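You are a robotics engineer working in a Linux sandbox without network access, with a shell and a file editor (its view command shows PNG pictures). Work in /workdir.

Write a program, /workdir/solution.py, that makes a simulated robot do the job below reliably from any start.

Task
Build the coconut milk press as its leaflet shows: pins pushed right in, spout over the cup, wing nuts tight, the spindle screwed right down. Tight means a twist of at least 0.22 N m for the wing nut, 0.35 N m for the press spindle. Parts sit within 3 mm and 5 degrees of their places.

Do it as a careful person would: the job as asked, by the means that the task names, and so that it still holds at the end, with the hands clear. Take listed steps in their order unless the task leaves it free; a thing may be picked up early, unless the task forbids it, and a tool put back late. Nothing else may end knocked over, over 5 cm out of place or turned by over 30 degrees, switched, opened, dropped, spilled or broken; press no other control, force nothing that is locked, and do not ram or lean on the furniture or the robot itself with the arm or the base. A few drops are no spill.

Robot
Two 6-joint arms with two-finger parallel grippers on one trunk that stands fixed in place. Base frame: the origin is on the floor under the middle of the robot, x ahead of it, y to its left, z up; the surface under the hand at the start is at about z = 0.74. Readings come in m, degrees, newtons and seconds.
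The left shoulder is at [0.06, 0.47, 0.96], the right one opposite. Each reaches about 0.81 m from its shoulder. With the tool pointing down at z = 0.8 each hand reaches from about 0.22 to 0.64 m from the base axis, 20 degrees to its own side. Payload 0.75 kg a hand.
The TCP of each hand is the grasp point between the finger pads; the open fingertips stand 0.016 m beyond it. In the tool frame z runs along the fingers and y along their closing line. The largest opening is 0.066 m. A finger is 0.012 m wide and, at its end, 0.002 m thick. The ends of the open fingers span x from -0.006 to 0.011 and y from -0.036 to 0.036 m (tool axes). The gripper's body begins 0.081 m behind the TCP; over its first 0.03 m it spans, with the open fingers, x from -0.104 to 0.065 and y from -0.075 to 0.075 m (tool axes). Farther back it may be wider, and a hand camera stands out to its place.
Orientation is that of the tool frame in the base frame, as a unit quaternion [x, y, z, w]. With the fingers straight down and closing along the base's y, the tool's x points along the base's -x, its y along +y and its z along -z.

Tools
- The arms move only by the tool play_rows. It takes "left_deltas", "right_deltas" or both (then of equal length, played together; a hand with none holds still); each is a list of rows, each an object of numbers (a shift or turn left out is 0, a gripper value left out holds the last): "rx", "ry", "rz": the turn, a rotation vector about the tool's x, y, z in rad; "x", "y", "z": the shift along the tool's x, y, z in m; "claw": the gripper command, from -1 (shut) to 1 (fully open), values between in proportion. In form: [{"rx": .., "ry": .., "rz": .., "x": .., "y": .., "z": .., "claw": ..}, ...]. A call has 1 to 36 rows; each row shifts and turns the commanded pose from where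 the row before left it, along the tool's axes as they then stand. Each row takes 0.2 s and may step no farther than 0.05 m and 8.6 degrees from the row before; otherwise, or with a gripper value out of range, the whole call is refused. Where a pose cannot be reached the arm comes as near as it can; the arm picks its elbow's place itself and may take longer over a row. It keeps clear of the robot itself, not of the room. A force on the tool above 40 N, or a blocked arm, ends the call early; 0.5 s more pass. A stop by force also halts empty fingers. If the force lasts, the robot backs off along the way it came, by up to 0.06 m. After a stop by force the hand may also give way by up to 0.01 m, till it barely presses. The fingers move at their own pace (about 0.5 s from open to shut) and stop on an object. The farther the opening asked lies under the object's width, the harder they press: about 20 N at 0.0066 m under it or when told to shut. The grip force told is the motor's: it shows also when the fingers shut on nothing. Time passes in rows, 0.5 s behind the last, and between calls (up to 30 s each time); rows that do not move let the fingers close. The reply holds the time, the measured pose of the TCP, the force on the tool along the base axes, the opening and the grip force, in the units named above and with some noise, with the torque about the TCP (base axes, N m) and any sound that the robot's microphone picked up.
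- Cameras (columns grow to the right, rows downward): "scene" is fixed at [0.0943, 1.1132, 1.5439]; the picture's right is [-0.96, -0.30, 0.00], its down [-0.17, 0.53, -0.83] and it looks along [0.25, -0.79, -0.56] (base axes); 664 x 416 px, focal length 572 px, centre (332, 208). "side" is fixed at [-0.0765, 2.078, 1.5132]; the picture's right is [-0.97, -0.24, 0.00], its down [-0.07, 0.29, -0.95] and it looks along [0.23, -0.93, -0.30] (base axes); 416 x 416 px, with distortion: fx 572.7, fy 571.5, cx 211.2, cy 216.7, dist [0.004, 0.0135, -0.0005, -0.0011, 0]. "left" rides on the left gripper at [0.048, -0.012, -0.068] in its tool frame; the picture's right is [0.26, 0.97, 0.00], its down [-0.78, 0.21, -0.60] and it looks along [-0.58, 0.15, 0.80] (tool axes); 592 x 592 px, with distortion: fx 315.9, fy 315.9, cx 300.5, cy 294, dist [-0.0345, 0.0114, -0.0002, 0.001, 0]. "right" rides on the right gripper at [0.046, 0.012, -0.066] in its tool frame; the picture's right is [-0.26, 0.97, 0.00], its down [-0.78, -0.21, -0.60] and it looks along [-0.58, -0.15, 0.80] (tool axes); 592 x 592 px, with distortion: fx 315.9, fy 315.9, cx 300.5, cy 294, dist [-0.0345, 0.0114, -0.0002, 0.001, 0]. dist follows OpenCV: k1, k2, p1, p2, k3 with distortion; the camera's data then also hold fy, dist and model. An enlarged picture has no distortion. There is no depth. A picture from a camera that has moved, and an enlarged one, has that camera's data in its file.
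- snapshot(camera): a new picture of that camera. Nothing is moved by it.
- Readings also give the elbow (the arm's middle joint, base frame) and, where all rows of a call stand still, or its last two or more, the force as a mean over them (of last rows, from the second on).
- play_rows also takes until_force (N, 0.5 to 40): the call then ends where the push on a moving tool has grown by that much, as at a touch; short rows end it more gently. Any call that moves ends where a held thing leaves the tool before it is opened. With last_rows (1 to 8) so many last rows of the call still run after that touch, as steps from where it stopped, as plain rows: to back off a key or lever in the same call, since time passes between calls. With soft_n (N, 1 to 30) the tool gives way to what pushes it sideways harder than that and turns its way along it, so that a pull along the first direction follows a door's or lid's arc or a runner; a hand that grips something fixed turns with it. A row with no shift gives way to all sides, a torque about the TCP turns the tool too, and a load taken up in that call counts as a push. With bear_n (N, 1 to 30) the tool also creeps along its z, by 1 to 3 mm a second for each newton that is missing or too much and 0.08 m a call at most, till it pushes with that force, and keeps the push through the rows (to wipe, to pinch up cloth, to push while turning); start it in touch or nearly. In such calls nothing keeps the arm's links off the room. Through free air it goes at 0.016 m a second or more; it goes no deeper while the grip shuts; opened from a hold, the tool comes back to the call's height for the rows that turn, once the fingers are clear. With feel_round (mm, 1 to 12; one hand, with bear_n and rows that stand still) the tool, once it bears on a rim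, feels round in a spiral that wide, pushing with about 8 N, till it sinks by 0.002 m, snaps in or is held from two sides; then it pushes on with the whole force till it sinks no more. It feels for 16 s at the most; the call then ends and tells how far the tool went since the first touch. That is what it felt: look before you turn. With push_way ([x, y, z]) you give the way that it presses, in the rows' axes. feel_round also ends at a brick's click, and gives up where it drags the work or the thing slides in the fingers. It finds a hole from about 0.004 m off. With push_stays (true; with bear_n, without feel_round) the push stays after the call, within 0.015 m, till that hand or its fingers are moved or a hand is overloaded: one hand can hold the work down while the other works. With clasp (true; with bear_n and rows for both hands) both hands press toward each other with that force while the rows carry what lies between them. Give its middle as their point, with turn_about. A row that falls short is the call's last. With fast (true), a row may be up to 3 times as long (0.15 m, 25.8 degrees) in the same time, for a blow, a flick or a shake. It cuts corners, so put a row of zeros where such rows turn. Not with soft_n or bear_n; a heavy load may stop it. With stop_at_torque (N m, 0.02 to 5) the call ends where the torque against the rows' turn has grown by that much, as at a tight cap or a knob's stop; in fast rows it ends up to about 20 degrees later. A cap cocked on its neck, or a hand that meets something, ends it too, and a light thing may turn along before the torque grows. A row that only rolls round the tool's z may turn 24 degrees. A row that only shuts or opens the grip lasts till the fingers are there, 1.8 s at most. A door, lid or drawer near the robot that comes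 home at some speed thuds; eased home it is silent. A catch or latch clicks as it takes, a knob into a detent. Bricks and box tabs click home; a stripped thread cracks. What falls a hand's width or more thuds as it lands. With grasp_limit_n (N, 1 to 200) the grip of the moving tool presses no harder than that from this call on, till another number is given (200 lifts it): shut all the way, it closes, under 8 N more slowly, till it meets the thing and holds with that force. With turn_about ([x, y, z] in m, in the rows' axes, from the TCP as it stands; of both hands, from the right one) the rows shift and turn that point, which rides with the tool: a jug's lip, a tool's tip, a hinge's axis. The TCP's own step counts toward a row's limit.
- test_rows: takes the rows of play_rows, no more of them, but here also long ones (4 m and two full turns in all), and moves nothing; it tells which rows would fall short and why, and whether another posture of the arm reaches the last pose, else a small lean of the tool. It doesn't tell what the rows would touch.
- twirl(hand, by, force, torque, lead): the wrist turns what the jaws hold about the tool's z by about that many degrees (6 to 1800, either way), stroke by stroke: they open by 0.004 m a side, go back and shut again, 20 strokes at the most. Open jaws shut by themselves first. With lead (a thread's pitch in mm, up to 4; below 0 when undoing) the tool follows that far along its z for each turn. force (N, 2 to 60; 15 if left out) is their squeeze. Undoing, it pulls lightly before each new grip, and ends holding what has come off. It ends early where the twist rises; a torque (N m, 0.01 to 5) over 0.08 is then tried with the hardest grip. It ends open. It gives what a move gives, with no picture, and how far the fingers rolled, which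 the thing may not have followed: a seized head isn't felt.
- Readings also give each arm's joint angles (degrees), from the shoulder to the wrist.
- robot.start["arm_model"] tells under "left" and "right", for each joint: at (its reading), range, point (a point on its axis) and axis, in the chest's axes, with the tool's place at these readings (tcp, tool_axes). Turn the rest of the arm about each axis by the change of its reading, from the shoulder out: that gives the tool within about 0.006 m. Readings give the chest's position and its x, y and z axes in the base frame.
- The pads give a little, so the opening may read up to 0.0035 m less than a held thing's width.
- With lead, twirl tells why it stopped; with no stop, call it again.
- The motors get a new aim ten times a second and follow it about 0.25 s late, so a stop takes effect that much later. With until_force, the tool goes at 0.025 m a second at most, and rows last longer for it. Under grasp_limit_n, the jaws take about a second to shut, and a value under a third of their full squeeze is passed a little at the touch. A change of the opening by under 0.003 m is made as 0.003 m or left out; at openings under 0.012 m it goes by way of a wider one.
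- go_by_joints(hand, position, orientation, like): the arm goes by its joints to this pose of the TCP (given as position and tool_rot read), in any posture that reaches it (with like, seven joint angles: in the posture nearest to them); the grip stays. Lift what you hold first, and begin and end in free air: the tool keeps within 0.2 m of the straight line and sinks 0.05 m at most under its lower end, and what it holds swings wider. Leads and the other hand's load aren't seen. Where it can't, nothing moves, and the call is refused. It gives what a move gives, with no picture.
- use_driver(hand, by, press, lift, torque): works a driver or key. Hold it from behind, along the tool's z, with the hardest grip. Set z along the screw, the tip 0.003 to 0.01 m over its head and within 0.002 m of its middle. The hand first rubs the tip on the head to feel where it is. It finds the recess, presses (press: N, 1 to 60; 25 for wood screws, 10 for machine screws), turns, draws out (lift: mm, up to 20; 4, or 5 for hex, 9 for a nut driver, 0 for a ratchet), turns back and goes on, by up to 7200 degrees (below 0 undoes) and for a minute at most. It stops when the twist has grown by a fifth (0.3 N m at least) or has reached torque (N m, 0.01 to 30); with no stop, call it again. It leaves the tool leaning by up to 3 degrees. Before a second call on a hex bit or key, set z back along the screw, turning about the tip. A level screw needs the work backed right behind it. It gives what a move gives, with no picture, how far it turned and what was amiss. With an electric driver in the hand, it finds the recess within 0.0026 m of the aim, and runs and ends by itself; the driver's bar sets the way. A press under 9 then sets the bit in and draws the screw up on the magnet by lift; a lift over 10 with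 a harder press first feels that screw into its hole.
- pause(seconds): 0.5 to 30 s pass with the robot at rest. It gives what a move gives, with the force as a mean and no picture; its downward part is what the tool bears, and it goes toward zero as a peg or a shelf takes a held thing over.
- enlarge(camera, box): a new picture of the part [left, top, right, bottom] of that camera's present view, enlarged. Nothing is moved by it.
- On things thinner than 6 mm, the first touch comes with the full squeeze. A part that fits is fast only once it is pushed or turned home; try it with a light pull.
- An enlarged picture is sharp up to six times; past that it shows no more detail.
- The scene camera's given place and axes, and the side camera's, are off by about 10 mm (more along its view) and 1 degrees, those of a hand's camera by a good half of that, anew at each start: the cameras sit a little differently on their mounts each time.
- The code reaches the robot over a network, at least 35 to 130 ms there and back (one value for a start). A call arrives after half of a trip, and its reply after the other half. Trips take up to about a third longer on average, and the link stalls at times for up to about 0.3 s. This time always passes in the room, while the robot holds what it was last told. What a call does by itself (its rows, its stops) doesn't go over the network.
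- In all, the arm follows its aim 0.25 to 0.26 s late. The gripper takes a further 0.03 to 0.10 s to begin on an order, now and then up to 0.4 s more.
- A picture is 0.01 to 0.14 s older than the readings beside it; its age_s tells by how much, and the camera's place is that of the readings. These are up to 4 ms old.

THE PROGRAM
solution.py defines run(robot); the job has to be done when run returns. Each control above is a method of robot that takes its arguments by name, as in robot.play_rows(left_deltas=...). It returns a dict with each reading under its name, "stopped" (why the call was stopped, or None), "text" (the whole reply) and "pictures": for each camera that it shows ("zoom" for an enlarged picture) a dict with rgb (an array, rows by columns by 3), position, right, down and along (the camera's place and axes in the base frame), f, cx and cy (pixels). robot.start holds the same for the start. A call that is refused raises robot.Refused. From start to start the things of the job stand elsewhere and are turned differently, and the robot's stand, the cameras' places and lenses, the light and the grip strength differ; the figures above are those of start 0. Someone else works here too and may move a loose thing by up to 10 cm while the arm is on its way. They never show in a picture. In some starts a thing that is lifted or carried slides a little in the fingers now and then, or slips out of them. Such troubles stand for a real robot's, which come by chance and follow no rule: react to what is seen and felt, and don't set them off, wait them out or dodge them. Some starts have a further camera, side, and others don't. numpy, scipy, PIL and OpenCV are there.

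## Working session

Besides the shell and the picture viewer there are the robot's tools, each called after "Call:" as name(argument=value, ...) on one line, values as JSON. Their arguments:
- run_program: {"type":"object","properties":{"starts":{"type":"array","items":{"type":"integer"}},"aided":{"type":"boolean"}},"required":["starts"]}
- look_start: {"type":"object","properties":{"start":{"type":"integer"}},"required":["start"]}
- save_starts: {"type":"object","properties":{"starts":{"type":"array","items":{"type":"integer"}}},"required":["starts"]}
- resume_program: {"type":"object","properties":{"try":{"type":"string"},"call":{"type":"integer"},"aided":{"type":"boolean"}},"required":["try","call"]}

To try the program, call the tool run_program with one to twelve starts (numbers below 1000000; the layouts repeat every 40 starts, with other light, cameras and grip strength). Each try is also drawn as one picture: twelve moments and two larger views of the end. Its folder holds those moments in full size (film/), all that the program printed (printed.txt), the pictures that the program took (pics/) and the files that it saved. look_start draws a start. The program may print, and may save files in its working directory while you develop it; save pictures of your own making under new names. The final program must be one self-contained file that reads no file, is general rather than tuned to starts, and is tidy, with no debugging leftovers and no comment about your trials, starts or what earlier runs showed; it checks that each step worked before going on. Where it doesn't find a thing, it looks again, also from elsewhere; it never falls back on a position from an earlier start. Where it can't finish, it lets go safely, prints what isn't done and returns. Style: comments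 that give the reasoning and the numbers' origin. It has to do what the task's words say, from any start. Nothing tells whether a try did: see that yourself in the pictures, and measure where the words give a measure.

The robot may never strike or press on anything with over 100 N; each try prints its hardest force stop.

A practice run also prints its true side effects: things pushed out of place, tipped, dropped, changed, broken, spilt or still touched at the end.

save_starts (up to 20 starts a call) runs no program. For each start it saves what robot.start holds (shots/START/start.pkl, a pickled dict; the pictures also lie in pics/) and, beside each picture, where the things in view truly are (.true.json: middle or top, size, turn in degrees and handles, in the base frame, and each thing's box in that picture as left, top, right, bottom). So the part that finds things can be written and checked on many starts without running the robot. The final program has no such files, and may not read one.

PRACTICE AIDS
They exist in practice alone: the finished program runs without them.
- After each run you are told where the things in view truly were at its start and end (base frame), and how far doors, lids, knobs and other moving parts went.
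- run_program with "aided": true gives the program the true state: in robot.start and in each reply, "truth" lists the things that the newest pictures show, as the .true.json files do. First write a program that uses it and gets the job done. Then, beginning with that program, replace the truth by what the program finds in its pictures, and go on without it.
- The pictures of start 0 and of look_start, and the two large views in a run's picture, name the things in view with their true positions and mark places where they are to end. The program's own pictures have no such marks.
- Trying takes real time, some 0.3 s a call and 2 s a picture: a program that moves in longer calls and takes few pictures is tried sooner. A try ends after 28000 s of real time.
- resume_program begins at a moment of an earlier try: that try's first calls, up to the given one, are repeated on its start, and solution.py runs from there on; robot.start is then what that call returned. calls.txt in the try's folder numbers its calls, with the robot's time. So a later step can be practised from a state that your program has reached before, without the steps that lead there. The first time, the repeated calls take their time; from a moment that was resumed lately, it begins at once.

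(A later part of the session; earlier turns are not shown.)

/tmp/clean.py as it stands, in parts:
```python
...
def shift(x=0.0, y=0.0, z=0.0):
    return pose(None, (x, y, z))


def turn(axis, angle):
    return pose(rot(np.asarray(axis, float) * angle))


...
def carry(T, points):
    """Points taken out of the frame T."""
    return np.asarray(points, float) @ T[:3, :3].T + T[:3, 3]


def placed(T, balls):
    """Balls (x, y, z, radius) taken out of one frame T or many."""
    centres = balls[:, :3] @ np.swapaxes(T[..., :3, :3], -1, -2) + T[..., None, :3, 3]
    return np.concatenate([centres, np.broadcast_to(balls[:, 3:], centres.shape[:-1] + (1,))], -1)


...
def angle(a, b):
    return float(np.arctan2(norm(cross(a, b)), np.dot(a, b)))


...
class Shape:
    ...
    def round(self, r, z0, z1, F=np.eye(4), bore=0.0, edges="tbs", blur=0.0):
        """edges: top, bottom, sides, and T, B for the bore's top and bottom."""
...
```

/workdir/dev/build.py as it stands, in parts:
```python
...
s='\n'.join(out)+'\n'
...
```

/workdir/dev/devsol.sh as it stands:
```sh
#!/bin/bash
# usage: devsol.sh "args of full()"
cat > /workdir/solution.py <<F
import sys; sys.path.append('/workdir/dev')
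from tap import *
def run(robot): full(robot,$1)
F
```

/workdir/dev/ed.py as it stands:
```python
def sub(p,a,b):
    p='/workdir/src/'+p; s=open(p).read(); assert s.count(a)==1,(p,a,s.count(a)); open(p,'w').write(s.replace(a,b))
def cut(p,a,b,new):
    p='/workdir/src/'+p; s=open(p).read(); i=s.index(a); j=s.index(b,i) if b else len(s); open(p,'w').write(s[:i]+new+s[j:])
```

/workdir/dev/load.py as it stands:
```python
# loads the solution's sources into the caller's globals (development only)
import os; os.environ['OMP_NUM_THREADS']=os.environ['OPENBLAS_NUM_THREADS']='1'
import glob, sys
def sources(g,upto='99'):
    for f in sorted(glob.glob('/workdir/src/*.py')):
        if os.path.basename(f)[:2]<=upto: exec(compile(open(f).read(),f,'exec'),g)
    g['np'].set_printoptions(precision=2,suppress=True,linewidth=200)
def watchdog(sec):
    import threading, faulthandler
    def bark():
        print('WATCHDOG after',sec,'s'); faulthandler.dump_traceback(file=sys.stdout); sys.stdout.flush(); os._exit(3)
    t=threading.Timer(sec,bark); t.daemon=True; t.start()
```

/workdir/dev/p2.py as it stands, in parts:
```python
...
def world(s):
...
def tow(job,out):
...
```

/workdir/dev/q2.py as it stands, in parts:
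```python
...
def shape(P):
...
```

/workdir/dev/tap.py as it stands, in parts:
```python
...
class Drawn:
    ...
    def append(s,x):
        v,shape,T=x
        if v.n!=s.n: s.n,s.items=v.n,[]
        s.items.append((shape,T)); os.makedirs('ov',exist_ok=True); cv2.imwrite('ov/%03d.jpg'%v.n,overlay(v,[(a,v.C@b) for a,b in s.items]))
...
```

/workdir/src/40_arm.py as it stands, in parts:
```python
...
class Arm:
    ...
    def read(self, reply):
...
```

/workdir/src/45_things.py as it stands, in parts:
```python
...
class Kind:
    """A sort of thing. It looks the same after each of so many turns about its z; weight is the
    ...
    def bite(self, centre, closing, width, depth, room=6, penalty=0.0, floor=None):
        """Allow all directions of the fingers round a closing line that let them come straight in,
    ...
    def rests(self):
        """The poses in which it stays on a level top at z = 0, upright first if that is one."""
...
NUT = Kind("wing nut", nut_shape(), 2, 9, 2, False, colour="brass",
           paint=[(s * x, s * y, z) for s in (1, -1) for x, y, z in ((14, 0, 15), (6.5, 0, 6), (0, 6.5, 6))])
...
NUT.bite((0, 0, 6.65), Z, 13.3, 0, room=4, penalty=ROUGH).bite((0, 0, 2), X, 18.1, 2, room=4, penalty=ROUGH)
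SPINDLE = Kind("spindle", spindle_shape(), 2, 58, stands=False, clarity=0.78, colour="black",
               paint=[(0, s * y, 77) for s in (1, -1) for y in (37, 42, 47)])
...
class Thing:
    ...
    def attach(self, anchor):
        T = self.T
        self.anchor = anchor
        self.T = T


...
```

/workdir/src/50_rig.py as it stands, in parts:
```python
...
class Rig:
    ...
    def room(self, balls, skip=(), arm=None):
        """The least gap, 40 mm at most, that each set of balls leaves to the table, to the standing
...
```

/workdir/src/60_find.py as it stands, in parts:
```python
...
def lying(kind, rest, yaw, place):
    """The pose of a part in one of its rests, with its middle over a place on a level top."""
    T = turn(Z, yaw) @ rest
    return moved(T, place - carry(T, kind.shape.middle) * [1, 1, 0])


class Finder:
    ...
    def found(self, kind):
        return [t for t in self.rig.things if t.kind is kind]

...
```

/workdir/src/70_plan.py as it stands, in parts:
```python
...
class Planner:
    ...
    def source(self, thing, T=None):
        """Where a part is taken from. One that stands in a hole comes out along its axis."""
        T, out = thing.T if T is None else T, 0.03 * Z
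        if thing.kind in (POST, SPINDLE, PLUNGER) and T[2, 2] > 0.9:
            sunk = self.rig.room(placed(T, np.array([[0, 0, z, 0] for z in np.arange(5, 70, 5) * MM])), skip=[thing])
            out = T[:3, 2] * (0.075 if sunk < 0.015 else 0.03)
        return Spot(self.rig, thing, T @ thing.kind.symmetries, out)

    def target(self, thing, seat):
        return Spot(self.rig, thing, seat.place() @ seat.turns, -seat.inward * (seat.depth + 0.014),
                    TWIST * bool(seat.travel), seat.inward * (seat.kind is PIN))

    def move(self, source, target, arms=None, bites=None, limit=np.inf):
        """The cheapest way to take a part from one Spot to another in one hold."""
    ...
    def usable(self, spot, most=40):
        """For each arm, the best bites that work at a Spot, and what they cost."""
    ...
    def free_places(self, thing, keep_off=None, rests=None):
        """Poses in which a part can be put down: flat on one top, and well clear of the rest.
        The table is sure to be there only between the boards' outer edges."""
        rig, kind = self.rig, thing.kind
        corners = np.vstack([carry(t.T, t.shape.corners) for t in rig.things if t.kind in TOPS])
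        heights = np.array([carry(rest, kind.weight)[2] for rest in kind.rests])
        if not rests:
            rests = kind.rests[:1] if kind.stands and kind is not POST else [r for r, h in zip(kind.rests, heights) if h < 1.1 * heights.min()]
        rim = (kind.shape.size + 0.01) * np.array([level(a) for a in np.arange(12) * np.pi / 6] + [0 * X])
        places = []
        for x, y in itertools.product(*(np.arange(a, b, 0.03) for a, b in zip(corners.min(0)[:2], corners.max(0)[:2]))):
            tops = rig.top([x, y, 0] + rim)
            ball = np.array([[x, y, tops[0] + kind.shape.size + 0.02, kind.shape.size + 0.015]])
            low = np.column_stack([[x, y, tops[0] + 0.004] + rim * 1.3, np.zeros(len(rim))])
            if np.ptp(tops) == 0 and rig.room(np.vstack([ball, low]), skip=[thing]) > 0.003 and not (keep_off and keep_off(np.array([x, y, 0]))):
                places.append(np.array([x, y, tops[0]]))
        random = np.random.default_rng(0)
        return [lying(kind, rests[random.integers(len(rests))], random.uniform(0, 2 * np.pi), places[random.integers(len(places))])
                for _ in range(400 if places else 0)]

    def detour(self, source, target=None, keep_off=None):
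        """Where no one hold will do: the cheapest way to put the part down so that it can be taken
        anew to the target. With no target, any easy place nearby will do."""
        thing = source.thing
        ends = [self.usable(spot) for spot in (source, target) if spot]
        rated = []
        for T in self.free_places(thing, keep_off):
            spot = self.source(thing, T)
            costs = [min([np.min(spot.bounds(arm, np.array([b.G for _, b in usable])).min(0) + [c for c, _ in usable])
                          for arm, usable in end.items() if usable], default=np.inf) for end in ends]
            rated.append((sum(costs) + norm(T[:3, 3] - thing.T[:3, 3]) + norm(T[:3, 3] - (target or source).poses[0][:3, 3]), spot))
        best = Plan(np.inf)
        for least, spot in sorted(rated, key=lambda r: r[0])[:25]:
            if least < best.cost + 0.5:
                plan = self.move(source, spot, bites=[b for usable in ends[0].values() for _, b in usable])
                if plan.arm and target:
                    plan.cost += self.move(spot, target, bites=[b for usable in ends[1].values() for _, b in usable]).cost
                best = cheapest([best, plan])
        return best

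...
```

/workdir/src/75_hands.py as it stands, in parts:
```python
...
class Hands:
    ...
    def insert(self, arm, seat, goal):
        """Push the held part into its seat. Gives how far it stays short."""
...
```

```bash
cd /workdir/dev; export OMP_NUM_THREADS=1 OPENBLAS_NUM_THREADS=1; cat ../src/60_find.py; python - <<'E'
from tap import *
for k in (PIN,NUT,SPINDLE,POST): print(k.name,[(r[2,:3].round(2).tolist(),round(carry(r,k.weight)[2]/MM,1)) for r in k.rests])
E
```

```text
# ---------------------------------------------------------------- finding things

# Merits of a fit: beyond doubt even from afar, and good enough in a close-up.
SURE, LIKELY = 0.72, 0.55


def patches(view, colour, height):
    """Patches of a colour, largest first, as (area in square metres, place if it lies at this height)."""
    mask = cv2.morphologyEx(view.colours()[colour].astype(np.uint8), cv2.MORPH_CLOSE, np.ones((5, 5), np.uint8))
    _, _, stats, centres = cv2.connectedComponentsWithStats(mask)
    places = view.on_level(centres[1:], height)
    areas = stats[1:, cv2.CC_STAT_AREA] * (view.project(places)[1] / view.f) ** 2
    return sorted(zip(areas, places), key=lambda p: -p[0])


def lying(kind, rest, yaw, place):
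    """The pose of a part in one of its rests, with its middle over a place on a level top."""
    T = turn(Z, yaw) @ rest
    return moved(T, place - carry(T, kind.shape.middle) * [1, 1, 0])


class Finder:
    """Finds the base, the boards and the loose parts, wherever they are."""

    def __init__(self, rig, eyes):
        self.rig, self.eyes = rig, eyes
        self.base = None

    def first_sight(self):
        """The base is the largest red thing on the table. The arms aren't calibrated yet."""
        left, right = self.rig.arms
        for arm, y in ((left, 0.05), (right, -0.05), (left, 0.25), (right, -0.25)):
            place = np.array([0.48, y, TABLE])
            for radius in (0.5, 0.18):
                view = self.eyes.watch([arm], place, radius, 0.42, 60)
                found = [p for area, p in patches(view, "red", TABLE + 0.02) if area > 0.01 and 0.2 < p[0] < 0.8]
                if not found:
                    break
                place = found[0] - 0.02 * Z
            else:
                priors = [Fit(lying(BASE, np.eye(4), yaw, place), spread((10, 10, 15), (3, 3, 7)))
                          for yaw in np.arange(0, 360, 20) * DEG]
                fit = locate(view, BASE.shape, priors, tries=60)
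                fit = refine(view, BASE.shape, fit.T, Fit(fit.T, spread(20, 5)))
                print('first', fit.score)
                if fit.score > 0.55:
                    if not self.base:
                        self.base = Thing(BASE, fit.T)
                        self.rig.things.append(self.base)
                    self.base.T = self.eyes.sighted(view, fit)[0]
                    return
        raise Trouble("the base is nowhere to be seen")

    def calibrate(self, arm, off=3.0):
        """Look at the base, which may be so many mm off, from one more posture unlike those before."""
        eyes, base = self.eyes, self.base
        before = np.array([s[1] for s in eyes.sightings if s[0] is arm]).reshape(-1, 6)

        def dislike(_, q, toward):
            novelty = norm((q[..., None, :] - before) * [1, 1, 1, 1, 1, 0.5], axis=-1).min(-1, initial=1.4)
            return -1.5 * novelty + np.maximum(np.abs(q[..., 3]) - 1.5, 0)

        view = eyes.watch([arm], base.middle, 0.15, 0.33, 55, [base], dislike)
        across = lever(base.middle - view.eye)
        prior = Fit(base.T, across @ eyes.camera_doubt(view) @ across.T + spread((off, off, 1), (0.3, 0.3, off / 2)))
        fit = locate(view, BASE.shape, [prior], eyes.blinds(base), tries=100, keep=4)
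        fit = refine(view, BASE.shape, fit.T, Fit(fit.T, spread(20, 5)), eyes.blinds(base))
        print(arm.name, 'score %.2f' % fit.score, change(prior.T, fit.T, BASE.shape.middle) / np.repeat([MM, DEG], 3))
        if fit.score > LIKELY:
            base.T, misfit = eyes.sighted(view, fit)
        return fit.score > LIKELY

    def relocate(self, arm):
        """Find the base where it has been moved to."""
        self.eyes.spell += 1
        if not (self.calibrate(arm, 10) or self.calibrate(self.rig.other(arm), 35)):
            self.first_sight()
        for arm in self.rig.other(arm), arm:
            self.calibrate(arm)

    def grounded(self, kind, T, eye):
        """The pose T slid along the line of sight till the part lies on what is under it."""
        corners = carry(T, kind.shape.corners)
        gap = (corners[:, 2] - self.rig.top(corners, 3 * MM)).min()
        sight = carry(T, kind.shape.middle) - eye
        return moved(T, sight * gap / -min(sight[2], -0.3 * norm(sight)))

    def pin_down(self, view, kind, T, blinds, off=3.0, lean=6.0, tries=30):
        """Fit a loose thing near the pose T, which is so many mm and degrees in doubt; parts may lean
        on the edge of a board. What the picture leaves open is settled by the top that it lies on."""
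        shape = kind.shape
        doubt = spread((off, off, max(off, 4)), lean) if kind in PARTS else spread((off, off, 4), (0.4, 0.4, 6))
        fit = locate(view, shape, [Fit(T, doubt)], blinds, tries)
        if kind in PARTS:
            fit = refine(view, shape, fit.T, Fit(self.grounded(kind, fit.T, view.eye), doubt), blinds, 4)
        else:
            fit.T = pose(rot(heading(fit.T[:3, 0]) * Z), (*fit.T[:2, 3], TABLE))
        if kind.colour:  # edges alone are too little to go by
            inside = carry(fit.T, kind.paint)
            u, v = np.round(view.project(inside[view.sees(inside, blinds=blinds)])[0]).astype(int).T
            fit.score *= min(1, 0.5 + (view.colours()[kind.colour][v, u].sum() + 0.25) / (len(u) + 0.5))
        # A round part that is upside down or on its side looks much like one that stands.
        fallen = kind.stands and kind is not POST and fit.T[2, 2] < 0.8
        fit.eye, fit.score = view.eye, fit.score / kind.clarity - 0.1 * fallen
        return fit

    def hits(self, view, kind, rests, places, reach):
        """Coarse search: each rest at each yaw is slid over the picture round each place.
        Gives the best response and pose for each place and rest."""
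        shape, hits = kind.shape, []
        for place in places:
            zoom = view.f / view.project(place)[1]
            level = int(np.clip(np.log2(shape.size * zoom / 14), 0, 3))
            half = np.full(2, min(int(reach * zoom / 2 ** level) + 1, view.SLIDE))
            for rest in rests:
                period = 360 // len(kind.symmetries) if abs(rest[2, 2]) > 0.99 else 360
                best = (0, None)
                yaws = np.arange(0, period, 15 if shape.size < 0.05 or period < 20 else 7.5)
                for yaw in (np.arange(-30, 31, 5) if kind is LEAFLET else yaws) * DEG:  # that faces the robot
                    T = lying(kind, rest, yaw, place)
                    trace = Trace(view, shape, T, None, 80)
                    if trace.share > 0.3 and len(trace) > 12:
                        response = view.slide(trace.uv, trace.bins, trace.weights, level, half)
                        if kind.colour:
                            paint = view.project(carry(T, kind.paint))[0]
                            response += 0.25 * view.slide(paint, view.BINS + COLOURS.index(kind.colour), np.ones(len(paint)), level, half)
                        if response.max() > best[0]:
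                            middle = carry(T, shape.middle)
                            step = (np.array(np.unravel_index(response.argmax(), response.shape))[::-1] - half) * 2 ** level
                            best = response.max(), moved(T, view.on_level(view.project(middle)[0] + step, middle[2]) - middle)
                if best[0]:
                    hits.append(best)
        return sorted(hits, key=lambda hit: -hit[0])

    def guesses(self, view, kind, thorough, near=None):
        """Likely poses of a kind in a view, or only near a place. Unless the search is thorough,
        only the usual rests are tried, and only where the kind's colour shows."""
        size = kind.shape.size
        reach = float(np.clip(0.9 * size, 0.03, 0.06))
        if near is not None:
            places, reach = np.array([near]), max(0.015, 0.35 * size)
        elif kind.colour in ("red", "brass") and not thorough:
            places = [p for area, p in patches(view, kind.colour, TABLE + 0.012) if 0.06 < area / size ** 2 < 4]
            places, reach = np.reshape(places, (-1, 3)), min(0.5 * size, 0.04)
        else:
            places = np.array([(x, y, TABLE) for x in np.arange(0.26, 0.92, 1.4 * reach) for y in np.arange(-0.7, 0.7, 1.4 * reach)])
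        leaflet = [(t.shape, t.T, -5 * MM) for t in self.found(LEAFLET)]
        places = places[view.sees(places + 0.01 * Z, blinds=leaflet) & (places[:, 0] > 0.6 if kind is LEAFLET else self.in_reach(places))]
        rests = [np.eye(4)]
        if kind in PARTS:
            places[:, 2] = self.rig.top(places)
            heights = np.array([carry(rest, kind.weight)[2] for rest in kind.rests])
            if thorough or not kind.stands:
                rests = [r for r, height in zip(kind.rests, heights) if thorough or height < 1.6 * heights.min()]
        if kind is POST:  # it stands only in a holder
            rests = [rest for rest in rests if abs(rest[2, 2]) < 0.5]
        poses = [T for _, T in self.hits(view, kind, rests, places, reach) if not self.ruled_out(kind, T, view.eye)]
        poses = poses[:4 * kind.count + 2 * len(rests)]
        for board in self.found(FRAME_BOARD):
            for holder in HOLDERS.get(kind, []):
                fits = [refine(view, kind.shape, board.T @ T, Fit(board.T @ T, spread(3, (1, 1, 4))), reach=10) for T in holder]
                poses += [fit.T for fit in sorted(fits, key=lambda fit: -fit.score)[:2] if fit.score > 0.3]
        return poses

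    def in_reach(self, places):
        """Whether places lie beyond the table's near edge and where a hand can get to."""
        far = np.min([norm((places - arm.shoulder)[..., :2], axis=-1) for arm in self.rig.arms], 0)
        return (places[..., 0] > 0.23) & (far < 0.8)

    def found(self, kind):
        return [t for t in self.rig.things if t.kind is kind]

    def ruled_out(self, kind, T, eye):
        """Whether a thing so placed would be off the table or in a known one, or is just that one seen amiss."""
        if kind is not LEAFLET and not self.in_reach(carry(T, kind.shape.middle)):
            return True
        if kind not in PARTS:
            return any(norm(t.middle - carry(T, kind.shape.middle)) < 0.18 for t in self.rig.things if t.kind in TOPS)
        points = carry(T, 0.8 * kind.balls[:, :3] + 0.2 * kind.shape.middle)
        covered = np.zeros(len(points), bool)
        for thing in self.rig.things:
            if thing.kind in (*PARTS, LEAFLET) and norm(thing.middle - points[0]) < 2 * kind.shape.size + thing.shape.size + 0.1:
                back = inv(thing.T)
                if (thing.shape.gap(carry(back, points)) < -1.5 * MM).mean() > 0.15:
                    return True
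                covered |= thing.shape.hides(carry(back, eye), carry(back, points + 0.03 * unit(points - eye)), 1.5 * MM)
        return covered.mean() > 0.6

    def leads(self, view, kind, thorough, near=None):
        """Fits of a kind in a view, the best first."""
        blinds = self.eyes.blinds(None)
        fits = [self.pin_down(view, kind, T, blinds, 3 + 20 * kind.shape.size) for T in self.guesses(view, kind, thorough, near)]
        return sorted((fit for fit in fits if fit.share > 0.5), key=lambda fit: -fit.merit)

    def close_fit(self, view, kind, T, blinds):
        """The best fit in a close view of a thing that should be at the pose T."""
        fit = self.pin_down(view, kind, T, blinds, 4, tries=80)
        if fit.merit < SURE:
            fit = max(fit, self.pin_down(view, kind, T, blinds, 8, 10, 200), key=lambda fit: fit.merit)
        return fit

    def close_up(self, kind, T):
        """Look closely at where a thing is thought to be; gives the best fit there."""
        guess = Thing(kind, T)
        view = self.eyes.watch(self.rig.arms, guess.middle, guess.shape.size + 0.02, 0.17 + guess.shape.size, 60, [guess])
        fits = [self.close_fit(view, kind, T, self.eyes.blinds(None))]
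        if kind is PAN:  # but for its spout, it looks the same after each quarter turn
            fits += [self.pin_down(view, kind, fits[0].T @ turn(Z, a * DEG), self.eyes.blinds(None)) for a in (90, 180, 270)]
        if fits[0].merit < SURE or kind is NUT:  # a nut's rests look alike from afar
            fits += self.leads(view, kind, not kind.stands, guess.middle)[:1]
        fit = max(fits, key=lambda fit: fit.merit)
        self.eyes.drawn.append((view, kind.shape, inv(view.C) @ fit.T))
        print('  v%d close %s %.2f' % (view.n, kind.name, fit.merit), carry(fit.T, kind.shape.middle) / MM, 'tilt %.0f' % (angle(fit.T[:3, 2], Z) / DEG))
        return fit

    def search(self, views, kind, thorough=False):
        """Add what is missing of a kind to the known things. Nothing counts as found till a second,
        closer look from elsewhere has borne it out."""
        def adopt(fit):
            if self.missing([kind]) and not self.ruled_out(kind, fit.T, fit.eye):
                self.rig.things.append(Thing(kind, fit.T))

        if not self.missing([kind]):
            return
        t0 = time.time()
        leads = sorted((fit for view in views for fit in self.leads(view, kind, thorough)), key=lambda fit: -fit.merit)
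        print(kind.name, '%.1fs' % (time.time() - t0), [(round(float(f.merit), 2), (carry(f.T, kind.shape.middle) * 1e3).astype(int).tolist()) for f in leads[:5]])
        tried, likely = [], []
        for fit in leads:
            middle = carry(fit.T, kind.shape.middle)
            if (self.missing([kind]) and fit.merit > max([0.45] + [f.merit - 0.15 for f in likely][kind.count - 1:]) and len(tried) < kind.count + 2
                    and all(norm(middle - p) > 0.02 for p in tried) and not self.ruled_out(kind, fit.T, fit.eye)):
                tried.append(middle)
                with contextlib.suppress(Trouble):  # where no camera gets, no hand would
                    fit = fit if kind is LEAFLET else self.close_up(kind, fit.T)
                    if fit.merit > SURE:
                        adopt(fit)
                    elif fit.merit > LIKELY:
                        likely.append(fit)
        for fit in sorted(likely, key=lambda fit: -fit.merit):
            adopt(fit)

    def missing(self, kinds):
        return [kind for kind in kinds if len(self.found(kind)) < kind.count]

    def tour(self, places, radius, slope):
        views = []
        for x, y in places:
            with contextlib.suppress(Trouble):  # the other places' pictures overlap this one's
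                views.append(self.eyes.watch([self.rig.arms[int(y < 0)]], np.array([x, y, TABLE]), radius, 0.5, slope))
        return views

    def find(self, kinds, near=None):
        """Search the table, ever more closely and from other sides, till all of these kinds are found."""
        fine = [(0.36, 0.42), (0.62, 0.42), (0.6, 0.18), (0.36, 0.16), (0.36, -0.12), (0.6, -0.14), (0.6, -0.4), (0.36, -0.4)]
        rounds = [([(0.47, 0.32), (0.47, -0.27)], 0.26, 65, False), (fine, 0.18, 75, False), ([], 0, 0, True), (fine, 0.18, 50, True)]
        if near is not None:
            rounds = [([near[:2]], 0.16, 70, False), ([near[:2]], 0.18, 50, False), ([], 0, 0, True), *rounds]
        views = []
        for places, radius, slope, thorough in rounds:
            if self.missing(kinds):
                views = self.tour(places, radius, slope) or views
                for kind in kinds:
                    self.search(views, kind, thorough)
        return not self.missing(kinds)

    def find_again(self, thing):
        """Look for a thing that has been moved or dropped, first round where it was."""
        if thing is self.base:
            return self.relocate(next(arm for arm in self.rig.arms if not arm.held))
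        if thing in self.rig.things:
            self.rig.things.remove(thing)
        self.find([thing.kind], thing.middle)

    def survey(self):
        """Calibrate the arms and find everything. Till then the arms keep above the tallest part
        (a post on its board) and above the leaflet, which stands at the back."""
        rig = self.rig
        unknown = [obstacle("table's load", 180, 1000, -900, 900, 0, 920), obstacle("table's back", 620, 1000, -900, 900, 0, 1010)]
        rig.things += unknown
        try:
            self.look_round()
        finally:
            rig.things.remove(unknown[0])
            if self.found(LEAFLET):
                rig.things.remove(unknown[1])

    def look_round(self):
        rig = self.rig
        for arm in rig.arms:
            self.eyes.find_mount(arm)
        self.first_sight()
        for arm in rig.arms * 4:
            self.calibrate(arm)
        for arm in rig.arms:
            if self.missing([LEAFLET]):
                self.search([self.eyes.watch([arm], np.array([0.78, self.base.middle[1], 0.87]), 0.3, 0.6, 45)], LEAFLET)
        self.find((FRAME_BOARD, BASKET_BOARD, *PARTS))
pin [([0.0, 0.0, 1.0], np.float64(13.4)), ([0.0, 1.0, 0.0], np.float64(7.2))]
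wing nut [([0.0, 0.0, 1.0], np.float64(9.0)), ([0.75, 0.15, 0.65], np.float64(12.6)), ([0.75, -0.15, 0.65], np.float64(12.6)), ([-0.2, -0.98, 0.0], np.float64(8.9)), ([0.2, -0.98, 0.0], np.float64(8.9)), ([-0.0, -0.81, -0.59], np.float64(9.8)), ([0.0, 0.0, -1.0], np.float64(13.9))]
spindle [([-1.0, 0.08, 0.0], np.float64(12.0)), ([0.0, 0.0, -1.0], np.float64(28.0))]
post [([0.0, 0.0, 1.0], np.float64(75.0)), ([0.0, -1.0, 0.0], np.float64(8.0)), ([1.0, 0.0, 0.0], np.float64(8.0)), ([0.0, 0.0, -1.0], np.float64(89.8))]
```

```bash
cd /workdir/dev; export OMP_NUM_THREADS=1 OPENBLAS_NUM_THREADS=1; cat > /tmp/e1.py <<'E'
import sys; sys.path.append('/workdir/dev')
from ed import *
sub('45_things.py','''SPINDLE = Kind(''','''NUT.rests.insert(1, shift(z=8.9 * MM) @ turn(X, np.pi / 2))  # its hub has flats, so it also lies level
SPINDLE = Kind(''')
E
python /tmp/e1.py; cat p3.py; cat > p6.py <<'E'
from p2 import *
job=world(13); rig,P=job.rig,job.planner
out=[]; tow(job,out)
for name in STEPS[:9]:
    seat=job.seat(name); thing=[t for t in job.finder.found(seat.kind) if not t.seat][0]
    thing.T=seat.place(); thing.attach(job.finder.base); thing.seat=name
t=job.finder.found(NUT)[0]
def show(spot,tag):
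    for arm,u in P.usable(spot,8).items():
        print(tag,arm.name,[('%.1f'%c,int(b.width),round(angle(b.G[:3,2],-Z)/DEG)) for c,b in u])
for n in ('left nut','right nut'): show(P.target(t,job.seat(n)),n)
for t in job.finder.found(NUT): show(P.source(t),'src')
for r in NUT.rests[:2]:
    for a in (0,90,180,270):
        T=lying(NUT,r,a*DEG,np.array([.4,-.22,.748])); show(P.source(t,T),'rest%d'%a)
        print('   ->',[(round(p.cost,1),p.arm and (p.arm.name,p.bite.width,round(angle(p.bite.G[:3,2],-Z)/DEG))) for p in (P.move(P.source(t,T),P.target(t,job.seat(n))) for n in ('left nut','right nut'))])
E
python p6.py
```

```text
from p2 import *
def upto(s,name):
    job=world(s); tow(job,[])
    for n in STEPS:
        seat=job.seat(n)
        if n==name: return job,seat
        t=[t for t in job.finder.found(seat.kind) if not t.seat][0]; t.T=seat.place()@shift(z=-seat.travel); t.attach(job.finder.base); t.seat=n
def desc(b): return '%s%d/%d'%('xyz'[np.abs(b.G[:3,1]).argmax()],b.centre[2]/MM,round(np.arctan2(b.G[:3,2]@cross(Z,b.G[:3,1]*np.sign(b.G[:3,1].sum())),-b.G[2,2])/DEG))
def show(U): return {a.name[0]:sorted({desc(b)+':%.1f'%c for c,b in u},key=lambda x:float(x.split(':')[1]))[:9] for a,u in U.items() if u}
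if __name__=='__main__':
  for a in sys.argv[1:]:
    s,name=a.split(':'); job,seat=upto(int(s),name); P=job.planner
    print('==',a,job.finder.base.T[:2,3])
    for t in [t for t in job.finder.found(seat.kind) if not t.seat]:
        print(' src',t.middle.round(3),t.T[2,:3].round(2),*['\n    %s %s'%(k,' '.join(v)) for k,v in show(P.usable(P.source(t))).items()])
    print(' tgt',*['\n    %s %s'%(k,' '.join(v)) for k,v in show(P.usable(P.target(t,seat))).items()])
left nut left [('0.0', 17, 0), ('0.0', 17, 0), ('0.0', 41, 0), ('0.0', 41, 0), ('0.0', 41, 10), ('0.0', 41, 10), ('0.0', 17, 10), ('0.0', 17, 10)]
left nut right [('0.2', 17, 40), ('0.2', 17, 40), ('0.3', 41, 40), ('0.3', 41, 40), ('0.4', 41, 50), ('0.4', 41, 50), ('0.9', 17, 50), ('0.9', 17, 50)]
right nut left [('0.1', 17, 40), ('0.1', 17, 40), ('0.1', 17, 30), ('0.1', 17, 30), ('0.1', 41, 40), ('0.1', 41, 40), ('0.1', 41, 30), ('0.1', 41, 30)]
right nut right [('0.0', 17, 10), ('0.0', 17, 10), ('0.0', 41, 20), ('0.0', 41, 20), ('0.0', 17, 20), ('0.0', 17, 20), ('0.0', 41, 10), ('0.0', 41, 10)]
src left []
src right [('1.9', 13, 90), ('1.9', 13, 90), ('1.9', 13, 90), ('1.9', 13, 90), ('2.0', 13, 90), ('2.0', 13, 90), ('2.1', 13, 90), ('2.1', 13, 90)]
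src left []
src right [('1.8', 13, 90), ('1.8', 13, 90), ('1.9', 13, 90), ('1.9', 13, 90), ('2.0', 13, 90), ('2.0', 13, 90), ('2.0', 13, 90), ('2.0', 13, 90)]
rest0 left []
rest0 right [('0.0', 41, 0), ('0.0', 41, 0), ('0.0', 41, 10), ('0.0', 41, 10), ('0.0', 41, 10), ('0.0', 41, 10), ('0.0', 41, 20), ('0.0', 41, 20)]
   -> [(np.float64(0.5), ('right', 41.5, 40)), (np.float64(0.0), ('right', 41.5, 10))]
rest90 left []
rest90 right [('0.0', 41, 0), ('0.0', 41, 0), ('0.0', 41, 10), ('0.0', 41, 10), ('0.0', 41, 10), ('0.0', 41, 10), ('0.0', 41, 20), ('0.0', 41, 20)]
   -> [(np.float64(0.6), ('right', 41.5, 40)), (np.float64(0.0), ('right', 41.5, 10))]
rest180 left []
rest180 right [('0.0', 41, 0), ('0.0', 41, 0), ('0.0', 41, 10), ('0.0', 41, 10), ('0.0', 41, 10), ('0.0', 41, 10), ('0.0', 41, 20), ('0.0', 41, 20)]
   -> [(np.float64(0.5), ('right', 41.5, 40)), (np.float64(0.0), ('right', 41.5, 10))]
rest270 left []
rest270 right [('0.0', 41, 0), ('0.0', 41, 0), ('0.0', 41, 10), ('0.0', 41, 10), ('0.0', 41, 10), ('0.0', 41, 10), ('0.0', 41, 20), ('0.0', 41, 20)]
   -> [(np.float64(0.6), ('right', 41.5, 40)), (np.float64(0.0), ('right', 41.5, 10))]
rest0 left []
rest0 right [('0.3', 41, 90), ('0.3', 41, 90), ('0.3', 41, 90), ('0.3', 41, 90), ('0.5', 41, 100), ('0.5', 41, 100), ('0.5', 41, 80), ('0.5', 41, 80)]
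   -> [(np.float64(1.5), ('right', 41.5, 50)), (np.float64(0.6), ('right', 41.5, 90))]
rest90 left []
rest90 right [('0.3', 41, 90), ('0.3', 41, 90), ('0.3', 41, 90), ('0.3', 41, 90), ('0.5', 41, 80), ('0.5', 41, 80), ('0.5', 41, 80), ('0.5', 41, 80)]
   -> [(np.float64(2.0), ('right', 41.5, 50)), (np.float64(0.6), ('right', 41.5, 90))]
rest180 left []
rest180 right [('0.3', 41, 90), ('0.3', 41, 90), ('0.3', 41, 90), ('0.3', 41, 90), ('0.5', 41, 80), ('0.5', 41, 80), ('0.5', 41, 100), ('0.5', 41, 100)]
   -> [(inf, None), (np.float64(0.6), ('right', 41.5, 90))]
rest270 left []
rest270 right [('0.3', 41, 90), ('0.3', 41, 90), ('0.3', 41, 90), ('0.3', 41, 90), ('0.5', 41, 100), ('0.5', 41, 100), ('0.5', 41, 100), ('0.5', 41, 100)]
   -> [(np.float64(2.5), ('right', 41.5, 50)), (np.float64(0.6), ('right', 41.5, 90))]
```

```bash
cd /workdir/dev; export OMP_NUM_THREADS=1 OPENBLAS_NUM_THREADS=1; cat > /tmp/e1.py <<'E'
import sys; sys.path.append('/workdir/dev')
from ed import *
cut('70_plan.py','''        rim = (kind.shape.size + 0.01)''','''    def detour(self''','''        random = np.random.default_rng(0)
        places = random.uniform(corners.min(0), corners.max(0), (4000, 3))
        places[:, 2] = rig.top(places)
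        poses = np.array([lying(kind, rests[i % len(rests)], random.uniform(0, 2 * np.pi), p) for i, p in enumerate(places)])
        balls = placed(poses, kind.balls[:40])
        rim = balls[..., None, :3] + (balls[..., None, 3:] + 0.01) * np.array([X, Y, -X, -Y])
        flat = (rig.top(rim) == places[:, None, None, 2]) & ((rim > corners.min(0)) & (rim < corners.max(0)))[..., :2].all(-1)
        flat = flat.all((1, 2))
        poses = poses[flat][rig.room(balls[flat] + [0, 0, 0.021, 0.018], skip=[thing]) > 0]
        return [T for T in poses if not (keep_off and keep_off(T[:3, 3]))][:500]

''')
E
python /tmp/e1.py; (timeout 560 python p2.py ts "[27,32,13,20,16,4,6,9]" > /tmp/p2a.txt 2>&1 & timeout 560 python p2.py ts "[25,26,28,29,31,34,35,36]" > /tmp/p2b.txt 2>&1; wait); cat /tmp/p2a.txt /tmp/p2b.txt
```

```text
27 (503 146 +0) clr:pin Lr (393 107 +10)=13.4 cro:d3>1.8 lnut:d5>1.9 rnut:d9>1.9 spi:d3>2.3 39s
32 (516 116 +0) clr:pin Lp Lx (387 102 -3)=12.2 lpin:d3>2.0 rpin:3.9 lnut:d4>2.8 rnut:d3>1.1 66s
13 (527 83 +2) Lp (391 25 -1)=2.4 lpin:d3>2.0 lnut:d3>1.4 rnut:d3>0.6 40s
20 (531 60 -9) Lp (391 24 +8)=2.8 lpin:w>4.7 rnut:d2>0.7 spi:d2>1.1 41s
16 (520 156 +4) clr:pin Lp Lr (386 57 +6)=4.5 lpin:d3w>2.1 lnut:d2>1.4 rnut:d3>0.6 55s
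4 (511 61 -18) clr:pin Lp (385 27 +2)=1.8 lpin:d3>2.3 rnut:d3>0.6 36s
6 (527 89 +7) Lp (393 28 +9)=3.1 lpin:d3w>2.1 31s
9 (533 2 -4) Lr (387 34 +5)=2.1 lpin:d4w>2.2 32s
25 (487 6 -23) Lp (386 33 +3)=1.9 lpin:d5w>3.7 46s
26 (537 9 +11) Lr (421 -19 +5)=7.3 lpin:3.1 bas:W>0.1 rnut:d2>0.6 44s
28 (494 67 +9) clr:pin Lp (388 29 -1)=2.0 lpin:d4>2.5 rnut:d4>0.6 45s
29 (532 0 -10) Lr (385 31 -2)=1.8 lpin:d5d3>1.7 50s
31 (507 104 -2) clr:pin Lp (387 48 +4)=3.1 lpin:d3>2.0 lnut:d2>1.3 rnut:d2>0.6 44s
34 (540 21 -2) Lp (390 35 -3)=2.4 lpin:d3>1.8 lnut:d4>1.3 rnut:d3>0.6 spi:3.4 47s
35 (440 -6 -2) Lp (386 -36 +7)=2.3 16s
36 (525 15 +0) Lp (390 29 -1)=2.2 lpin:d3>1.8 rpin:d5>1.5 49s
```

```bash
cd /workdir; export OMP_NUM_THREADS=1 OPENBLAS_NUM_THREADS=1; cat dev/build.py; python dev/build.py /tmp/sol_test.py; python -c "
import ast;s=open('/tmp/sol_test.py').read();ast.parse(s);print(len(s.splitlines()))"; cd /tmp && time python -c "import sol_test"; cd /workdir; dev/devsol.sh ""; cat solution.py; sed -n 1,200p dev/tap.py
```

```text
# concatenates the sources into one clean file
import glob,re,sys,subprocess
out=[]
for f in sorted(glob.glob('/workdir/src/*.py')):
    for l in open(f).read().split('\n')[:-1]:
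        if "print('" in l or "print(arm.name, '" in l or "print(kind.name, '" in l or "print(seat.name, '" in l or '.drawn' in l or 't0 = time.time()' in l or l.endswith('# debug'): continue
        out.append(l)
s='\n'.join(out)+'\n'
compile(s,'solution.py','exec')
assert all(l.strip().startswith(('print(f"','print("')) for l in out if 'print(' in l),[l for l in out if 'print(' in l]
dst=sys.argv[1] if len(sys.argv)>1 else '/workdir/solution.py'
open(dst,'w').write(s); print(len(out),'lines')
2778 lines
2778
import sys; sys.path.append('/workdir/dev')
from tap import *
def run(robot): full(robot,)
# development helpers: loads the sources, draws overlays, saves views
import load, pickle, os
load.sources(globals())
def overlay(view,items,scale=1):
    im=np.ascontiguousarray(view.rgb[...,::-1]).copy()
    if scale!=1: im=cv2.resize(im,None,fx=scale,fy=scale,interpolation=cv2.INTER_CUBIC)
    cols=[(0,255,0),(255,0,255),(255,255,0),(0,255,255),(255,0,0),(0,128,255)]
    for k,(shape,T) in enumerate(items):
        for u,v in (Trace(view,shape,T,(),1500).uv+.5)*scale-.5: cv2.circle(im,(int(u*8+4),int(v*8+4)),5,cols[k%6],-1,cv2.LINE_AA,3)
    return im
def pack(v): return dict(png=cv2.imencode('.png',v.rgb)[1],f=v.f,cx=v.centre[0]+.5,cy=v.centre[1]+.5,C=v.C,blinds=[(('F',[w for w in range(67) if fingers_shape(w) is s][0]) if s not in (BODY,LINK) else ('B' if s is BODY else 'L',0),T,m) for s,T,m in v.blinds])
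def unpack(d):
    v=View(dict(d,rgb=cv2.imdecode(d['png'],1)),d['C']); v.blinds=[(fingers_shape(k[1]) if k[0]=='F' else BODY if k[0]=='B' else LINK,T,m) for k,T,m in d['blinds']]; return v
NAMES={'base':'press base','cup':'white milk cup','pan':'drip pan','basket':'press basket','plunger':'press plunger','post':'press post','pin':'locking pin','crosshead':'press crosshead','wing nut':'wing nut','spindle':'press spindle','frame board':'press frame board','basket board':'press basket board','leaflet':'press leaflet'}
class Drawn:
    def __init__(s): s.n,s.items=None,[]
    def append(s,x):
        v,shape,T=x
        if v.n!=s.n: s.n,s.items=v.n,[]
        s.items.append((shape,T)); os.makedirs('ov',exist_ok=True); cv2.imwrite('ov/%03d.jpg'%v.n,overlay(v,[(a,v.C@b) for a,b in s.items]))
class Tap:
    """wraps rig/eyes: counts calls, keeps truth and views"""
    def __init__(s,rig,eyes):
        s.rig,s.eyes,s.truth,s.views,s.calls,s.t0=rig,eyes,{},[],0,time.time(); s.last={}; s.data=[]; s.nv=0; eyes.drawn=Drawn()
        s.note(rig.robot.start); call,look=rig.call,eyes.look
        def tcall(m,**a):
            s.calls+=1; r=call(m,**a); s.note(r); s.last=r; r.get('stopped') and print('   STOP',s.calls,str(r['stopped'])[:110]); s.data.append((s.calls,m,[(x.aim.copy(),x.q.copy(),x.force,x.moment) for x in rig.arms])); return r
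        def tlook(*a,**k):
            v=look(*a,**k); v.n=s.nv; s.nv+=1; os.makedirs('vw',exist_ok=True); pickle.dump(pack(v),open('vw/%03d.pkl'%v.n,'wb')); return v
        rig.call,eyes.look=tcall,tlook
    def note(s,r):
        by={}
        for t in r.get('truth',[]) or []: by.setdefault(t['name'],[]).append(t)
        for n,ts in by.items():
            old=[o for o in s.truth.get(n,[]) if all(norm(np.subtract(o['centre'],t['centre']))>.01 for t in ts)]
            s.truth[n]=(ts+old)[:2 if n in('press post','locking pin','wing nut') else 1]
    def errors(s,only=None):
        out=[]
        for t in s.rig.things:
            if NAMES.get(t.name) in s.truth and (only is None or t.name in(only,'base')):
                d=min((t.middle-x['centre'] for x in s.truth[NAMES[t.name]]),key=norm)*1e3
                out.append('%s %s%s'%(t.name,np.round(d,1).tolist(),' WRONG' if norm(d)>15 else ''))
        return '; '.join(out)
KINDS={k.name:k for k in (BASE,*FIXTURES,*PARTS)}
def save(job,tap,name):
    rig=job.rig; th=[t for t in rig.things if t.name in KINDS]
    ref=lambda a: None if a is None else ('arm',rig.arms.index(a)) if isinstance(a,Arm) else ('thing',th.index(a))
    d=dict(calls=tap.calls,things=[(t.name,t.local,ref(t.anchor),t.seat) for t in th],
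      arms=[{k:v for k,v in vars(a).items() if k not in('rig','held','bite','tried')}|dict(held=th.index(a.held) if a.held else None,bite=vars(a.bite) if getattr(a,'bite',None) else None) for a in rig.arms],
      sightings=[(rig.arms.index(s[0]),*s[1:]) for s in job.eyes.sightings],spell=job.eyes.spell,doubt=job.eyes.doubt,extra=getattr(job,'extra',None),done=job.done)
    pickle.dump(d,open(f'ck_{name}.pkl','wb')); print('== checkpoint',name,'call',tap.calls,'t',int(time.time()-tap.t0))
def restore(robot,path):
    d=pickle.load(open(path,'rb')); start=robot.start
    fake=dict(pictures={h:a['lens'] for h,a in zip(HANDS,d['arms'])})
    for h in HANDS: fake|={h+'_joint angles':[0,20,0,70,0,80,0],h+'_position':np.zeros(3),h+'_contact_force':np.zeros(3),h+'_moment':np.zeros(3),h+'_grip_width':0}
    robot.start=fake; job=Job(robot); robot.start=start; rig=job.rig
    th=[Thing(KINDS[n],T) for n,T,_,_ in d['things']]
    for t,(_,_,r,seat) in zip(th,d['things']): t.anchor=None if r is None else rig.arms[r[1]] if r[0]=='arm' else th[r[1]]; t.seat=seat
    rig.things+=th; job.finder.base=job.finder.found(BASE)[0]
    for a,v in zip(rig.arms,d['arms']):
        vars(a).update(v); a.held=None if v['held'] is None else th[v['held']]; a.bite=Bite(**v['bite']) if v['bite'] else None
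    job.eyes.sightings=[(rig.arms[s[0]],*s[1:]) for s in d['sightings']]; job.eyes.spell=d['spell']; job.eyes.doubt=d['doubt']; job.extra=d.get('extra'); job.done=d.get('done') or [n for n in STEPS if job.part(n)]
    return job,d['calls']
def harness(robot,body,ck=None,limit=2500,tail=25):
    import traceback,sys
    load.watchdog(limit); out=sys.stdout; sys.stdout=open('log.txt','w',buffering=1)
    job,calls=restore(robot,ck) if ck else (Job(robot),0)
    tap=Tap(job.rig,job.eyes); tap.calls=calls
    try: body(job,tap)
    except Exception: traceback.print_exc(file=sys.stdout,limit=-4)
    try: pickle.dump(tap.data,open('data.pkl','wb')); save(job,tap,'end')
    except Exception: traceback.print_exc(file=sys.stdout,limit=-4)
    sys.stdout=out; tail and print(''.join(open('log.txt').readlines()[-tail:]))
def offline(path):
    import mock
    m=mock.Mock(0); job,_=restore(m,path if path[0]=='/' else '/workdir/runs/'+path)
    for a in job.rig.arms: m.q[a.name]=a.q.copy(); m.w[a.name]=a.width
    return job
def worst(rig,balls,skip=(),arm=None):
    r=[(round(float(rig.room(balls,skip=[o for o in rig.things if o is not t]).min()/MM),1),t.name) for t in rig.standing(skip)]
    if arm: r.append((round(float(rig.room(balls,skip=rig.things,arm=arm).min()/MM),1),'arm'))
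    return sorted(r)[:3]
def tru(tap,name,near):
    t=min(tap.truth[NAMES[name]],key=lambda x:norm(near-x['centre'])); return {k:v for k,v in t.items() if k not in('box','name','size')}
def measure(job,tap,thing,seat,cam,msg='',move=False):
    g=job.hands.gauge(thing.anchor if isinstance(thing.anchor,Arm) else None,thing.middle,seat,thing,spread(2,(3,3,12)))
    v=job.eyes.watch([cam],thing.middle,.04,.22,30,[thing]) if move else job.eyes.look(cam,thing.middle,thing.shape.size+.015)
    g.take(v); L=inv(job.part('crosshead').T)@thing.T; t=tru(tap,thing.name,thing.middle)
    print('M',msg,'score %.2f'%g.scores[thing],'xyz',L[:3,3]/MM,'tilt %.1f yaw %.0f'%(angle(L[:3,2],Z)/DEG,heading(thing.T[:3,0])/DEG),'| true',t['centre'],t['yaw'],t['tilt'],t['foot_top_z'])

def view_of(run,n): return unpack(pickle.load(open('/workdir/runs/%s/vw/%03d.pkl'%(run,n),'rb')))
def full(robot,ck=None,limit=5000,upto=None):
    """the whole job (or the rest of it) with a checkpoint after each step"""
    def body(job,tap):
        import resource
        insist=job.insist; job.deadline=time.monotonic()+limit-600
        def tinsist(action,*a,**k):
            name=a[0] if a else action.__name__
            if ck and (name=='survey' or name in job.done or name=='tow' and 'survey' not in ck): return
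            print('##',name); insist(action,*a,**k); save(job,tap,name.replace(' ',''))
            if name==upto: raise Stuck('stop here')
        job.insist=tinsist
        finish(job)
        r=resource.getrusage(resource.RUSAGE_SELF); print('== cpu %d s, mem %d MB, robot %s s, wall %d'%(r.ru_utime,r.ru_maxrss/1e3,tap.last.get('time_s'),time.time()-tap.t0))
    harness(robot,body,ck,limit,tail=0)
    print(''.join(l[:200] for l in open('log.txt') if l.startswith(('Trouble','Giving','Not done','The press','== cpu','Traceback','WATCH')) or 'Error' in l))
real	0m1.732s
user	0m1.693s
sys	0m0.036s
```

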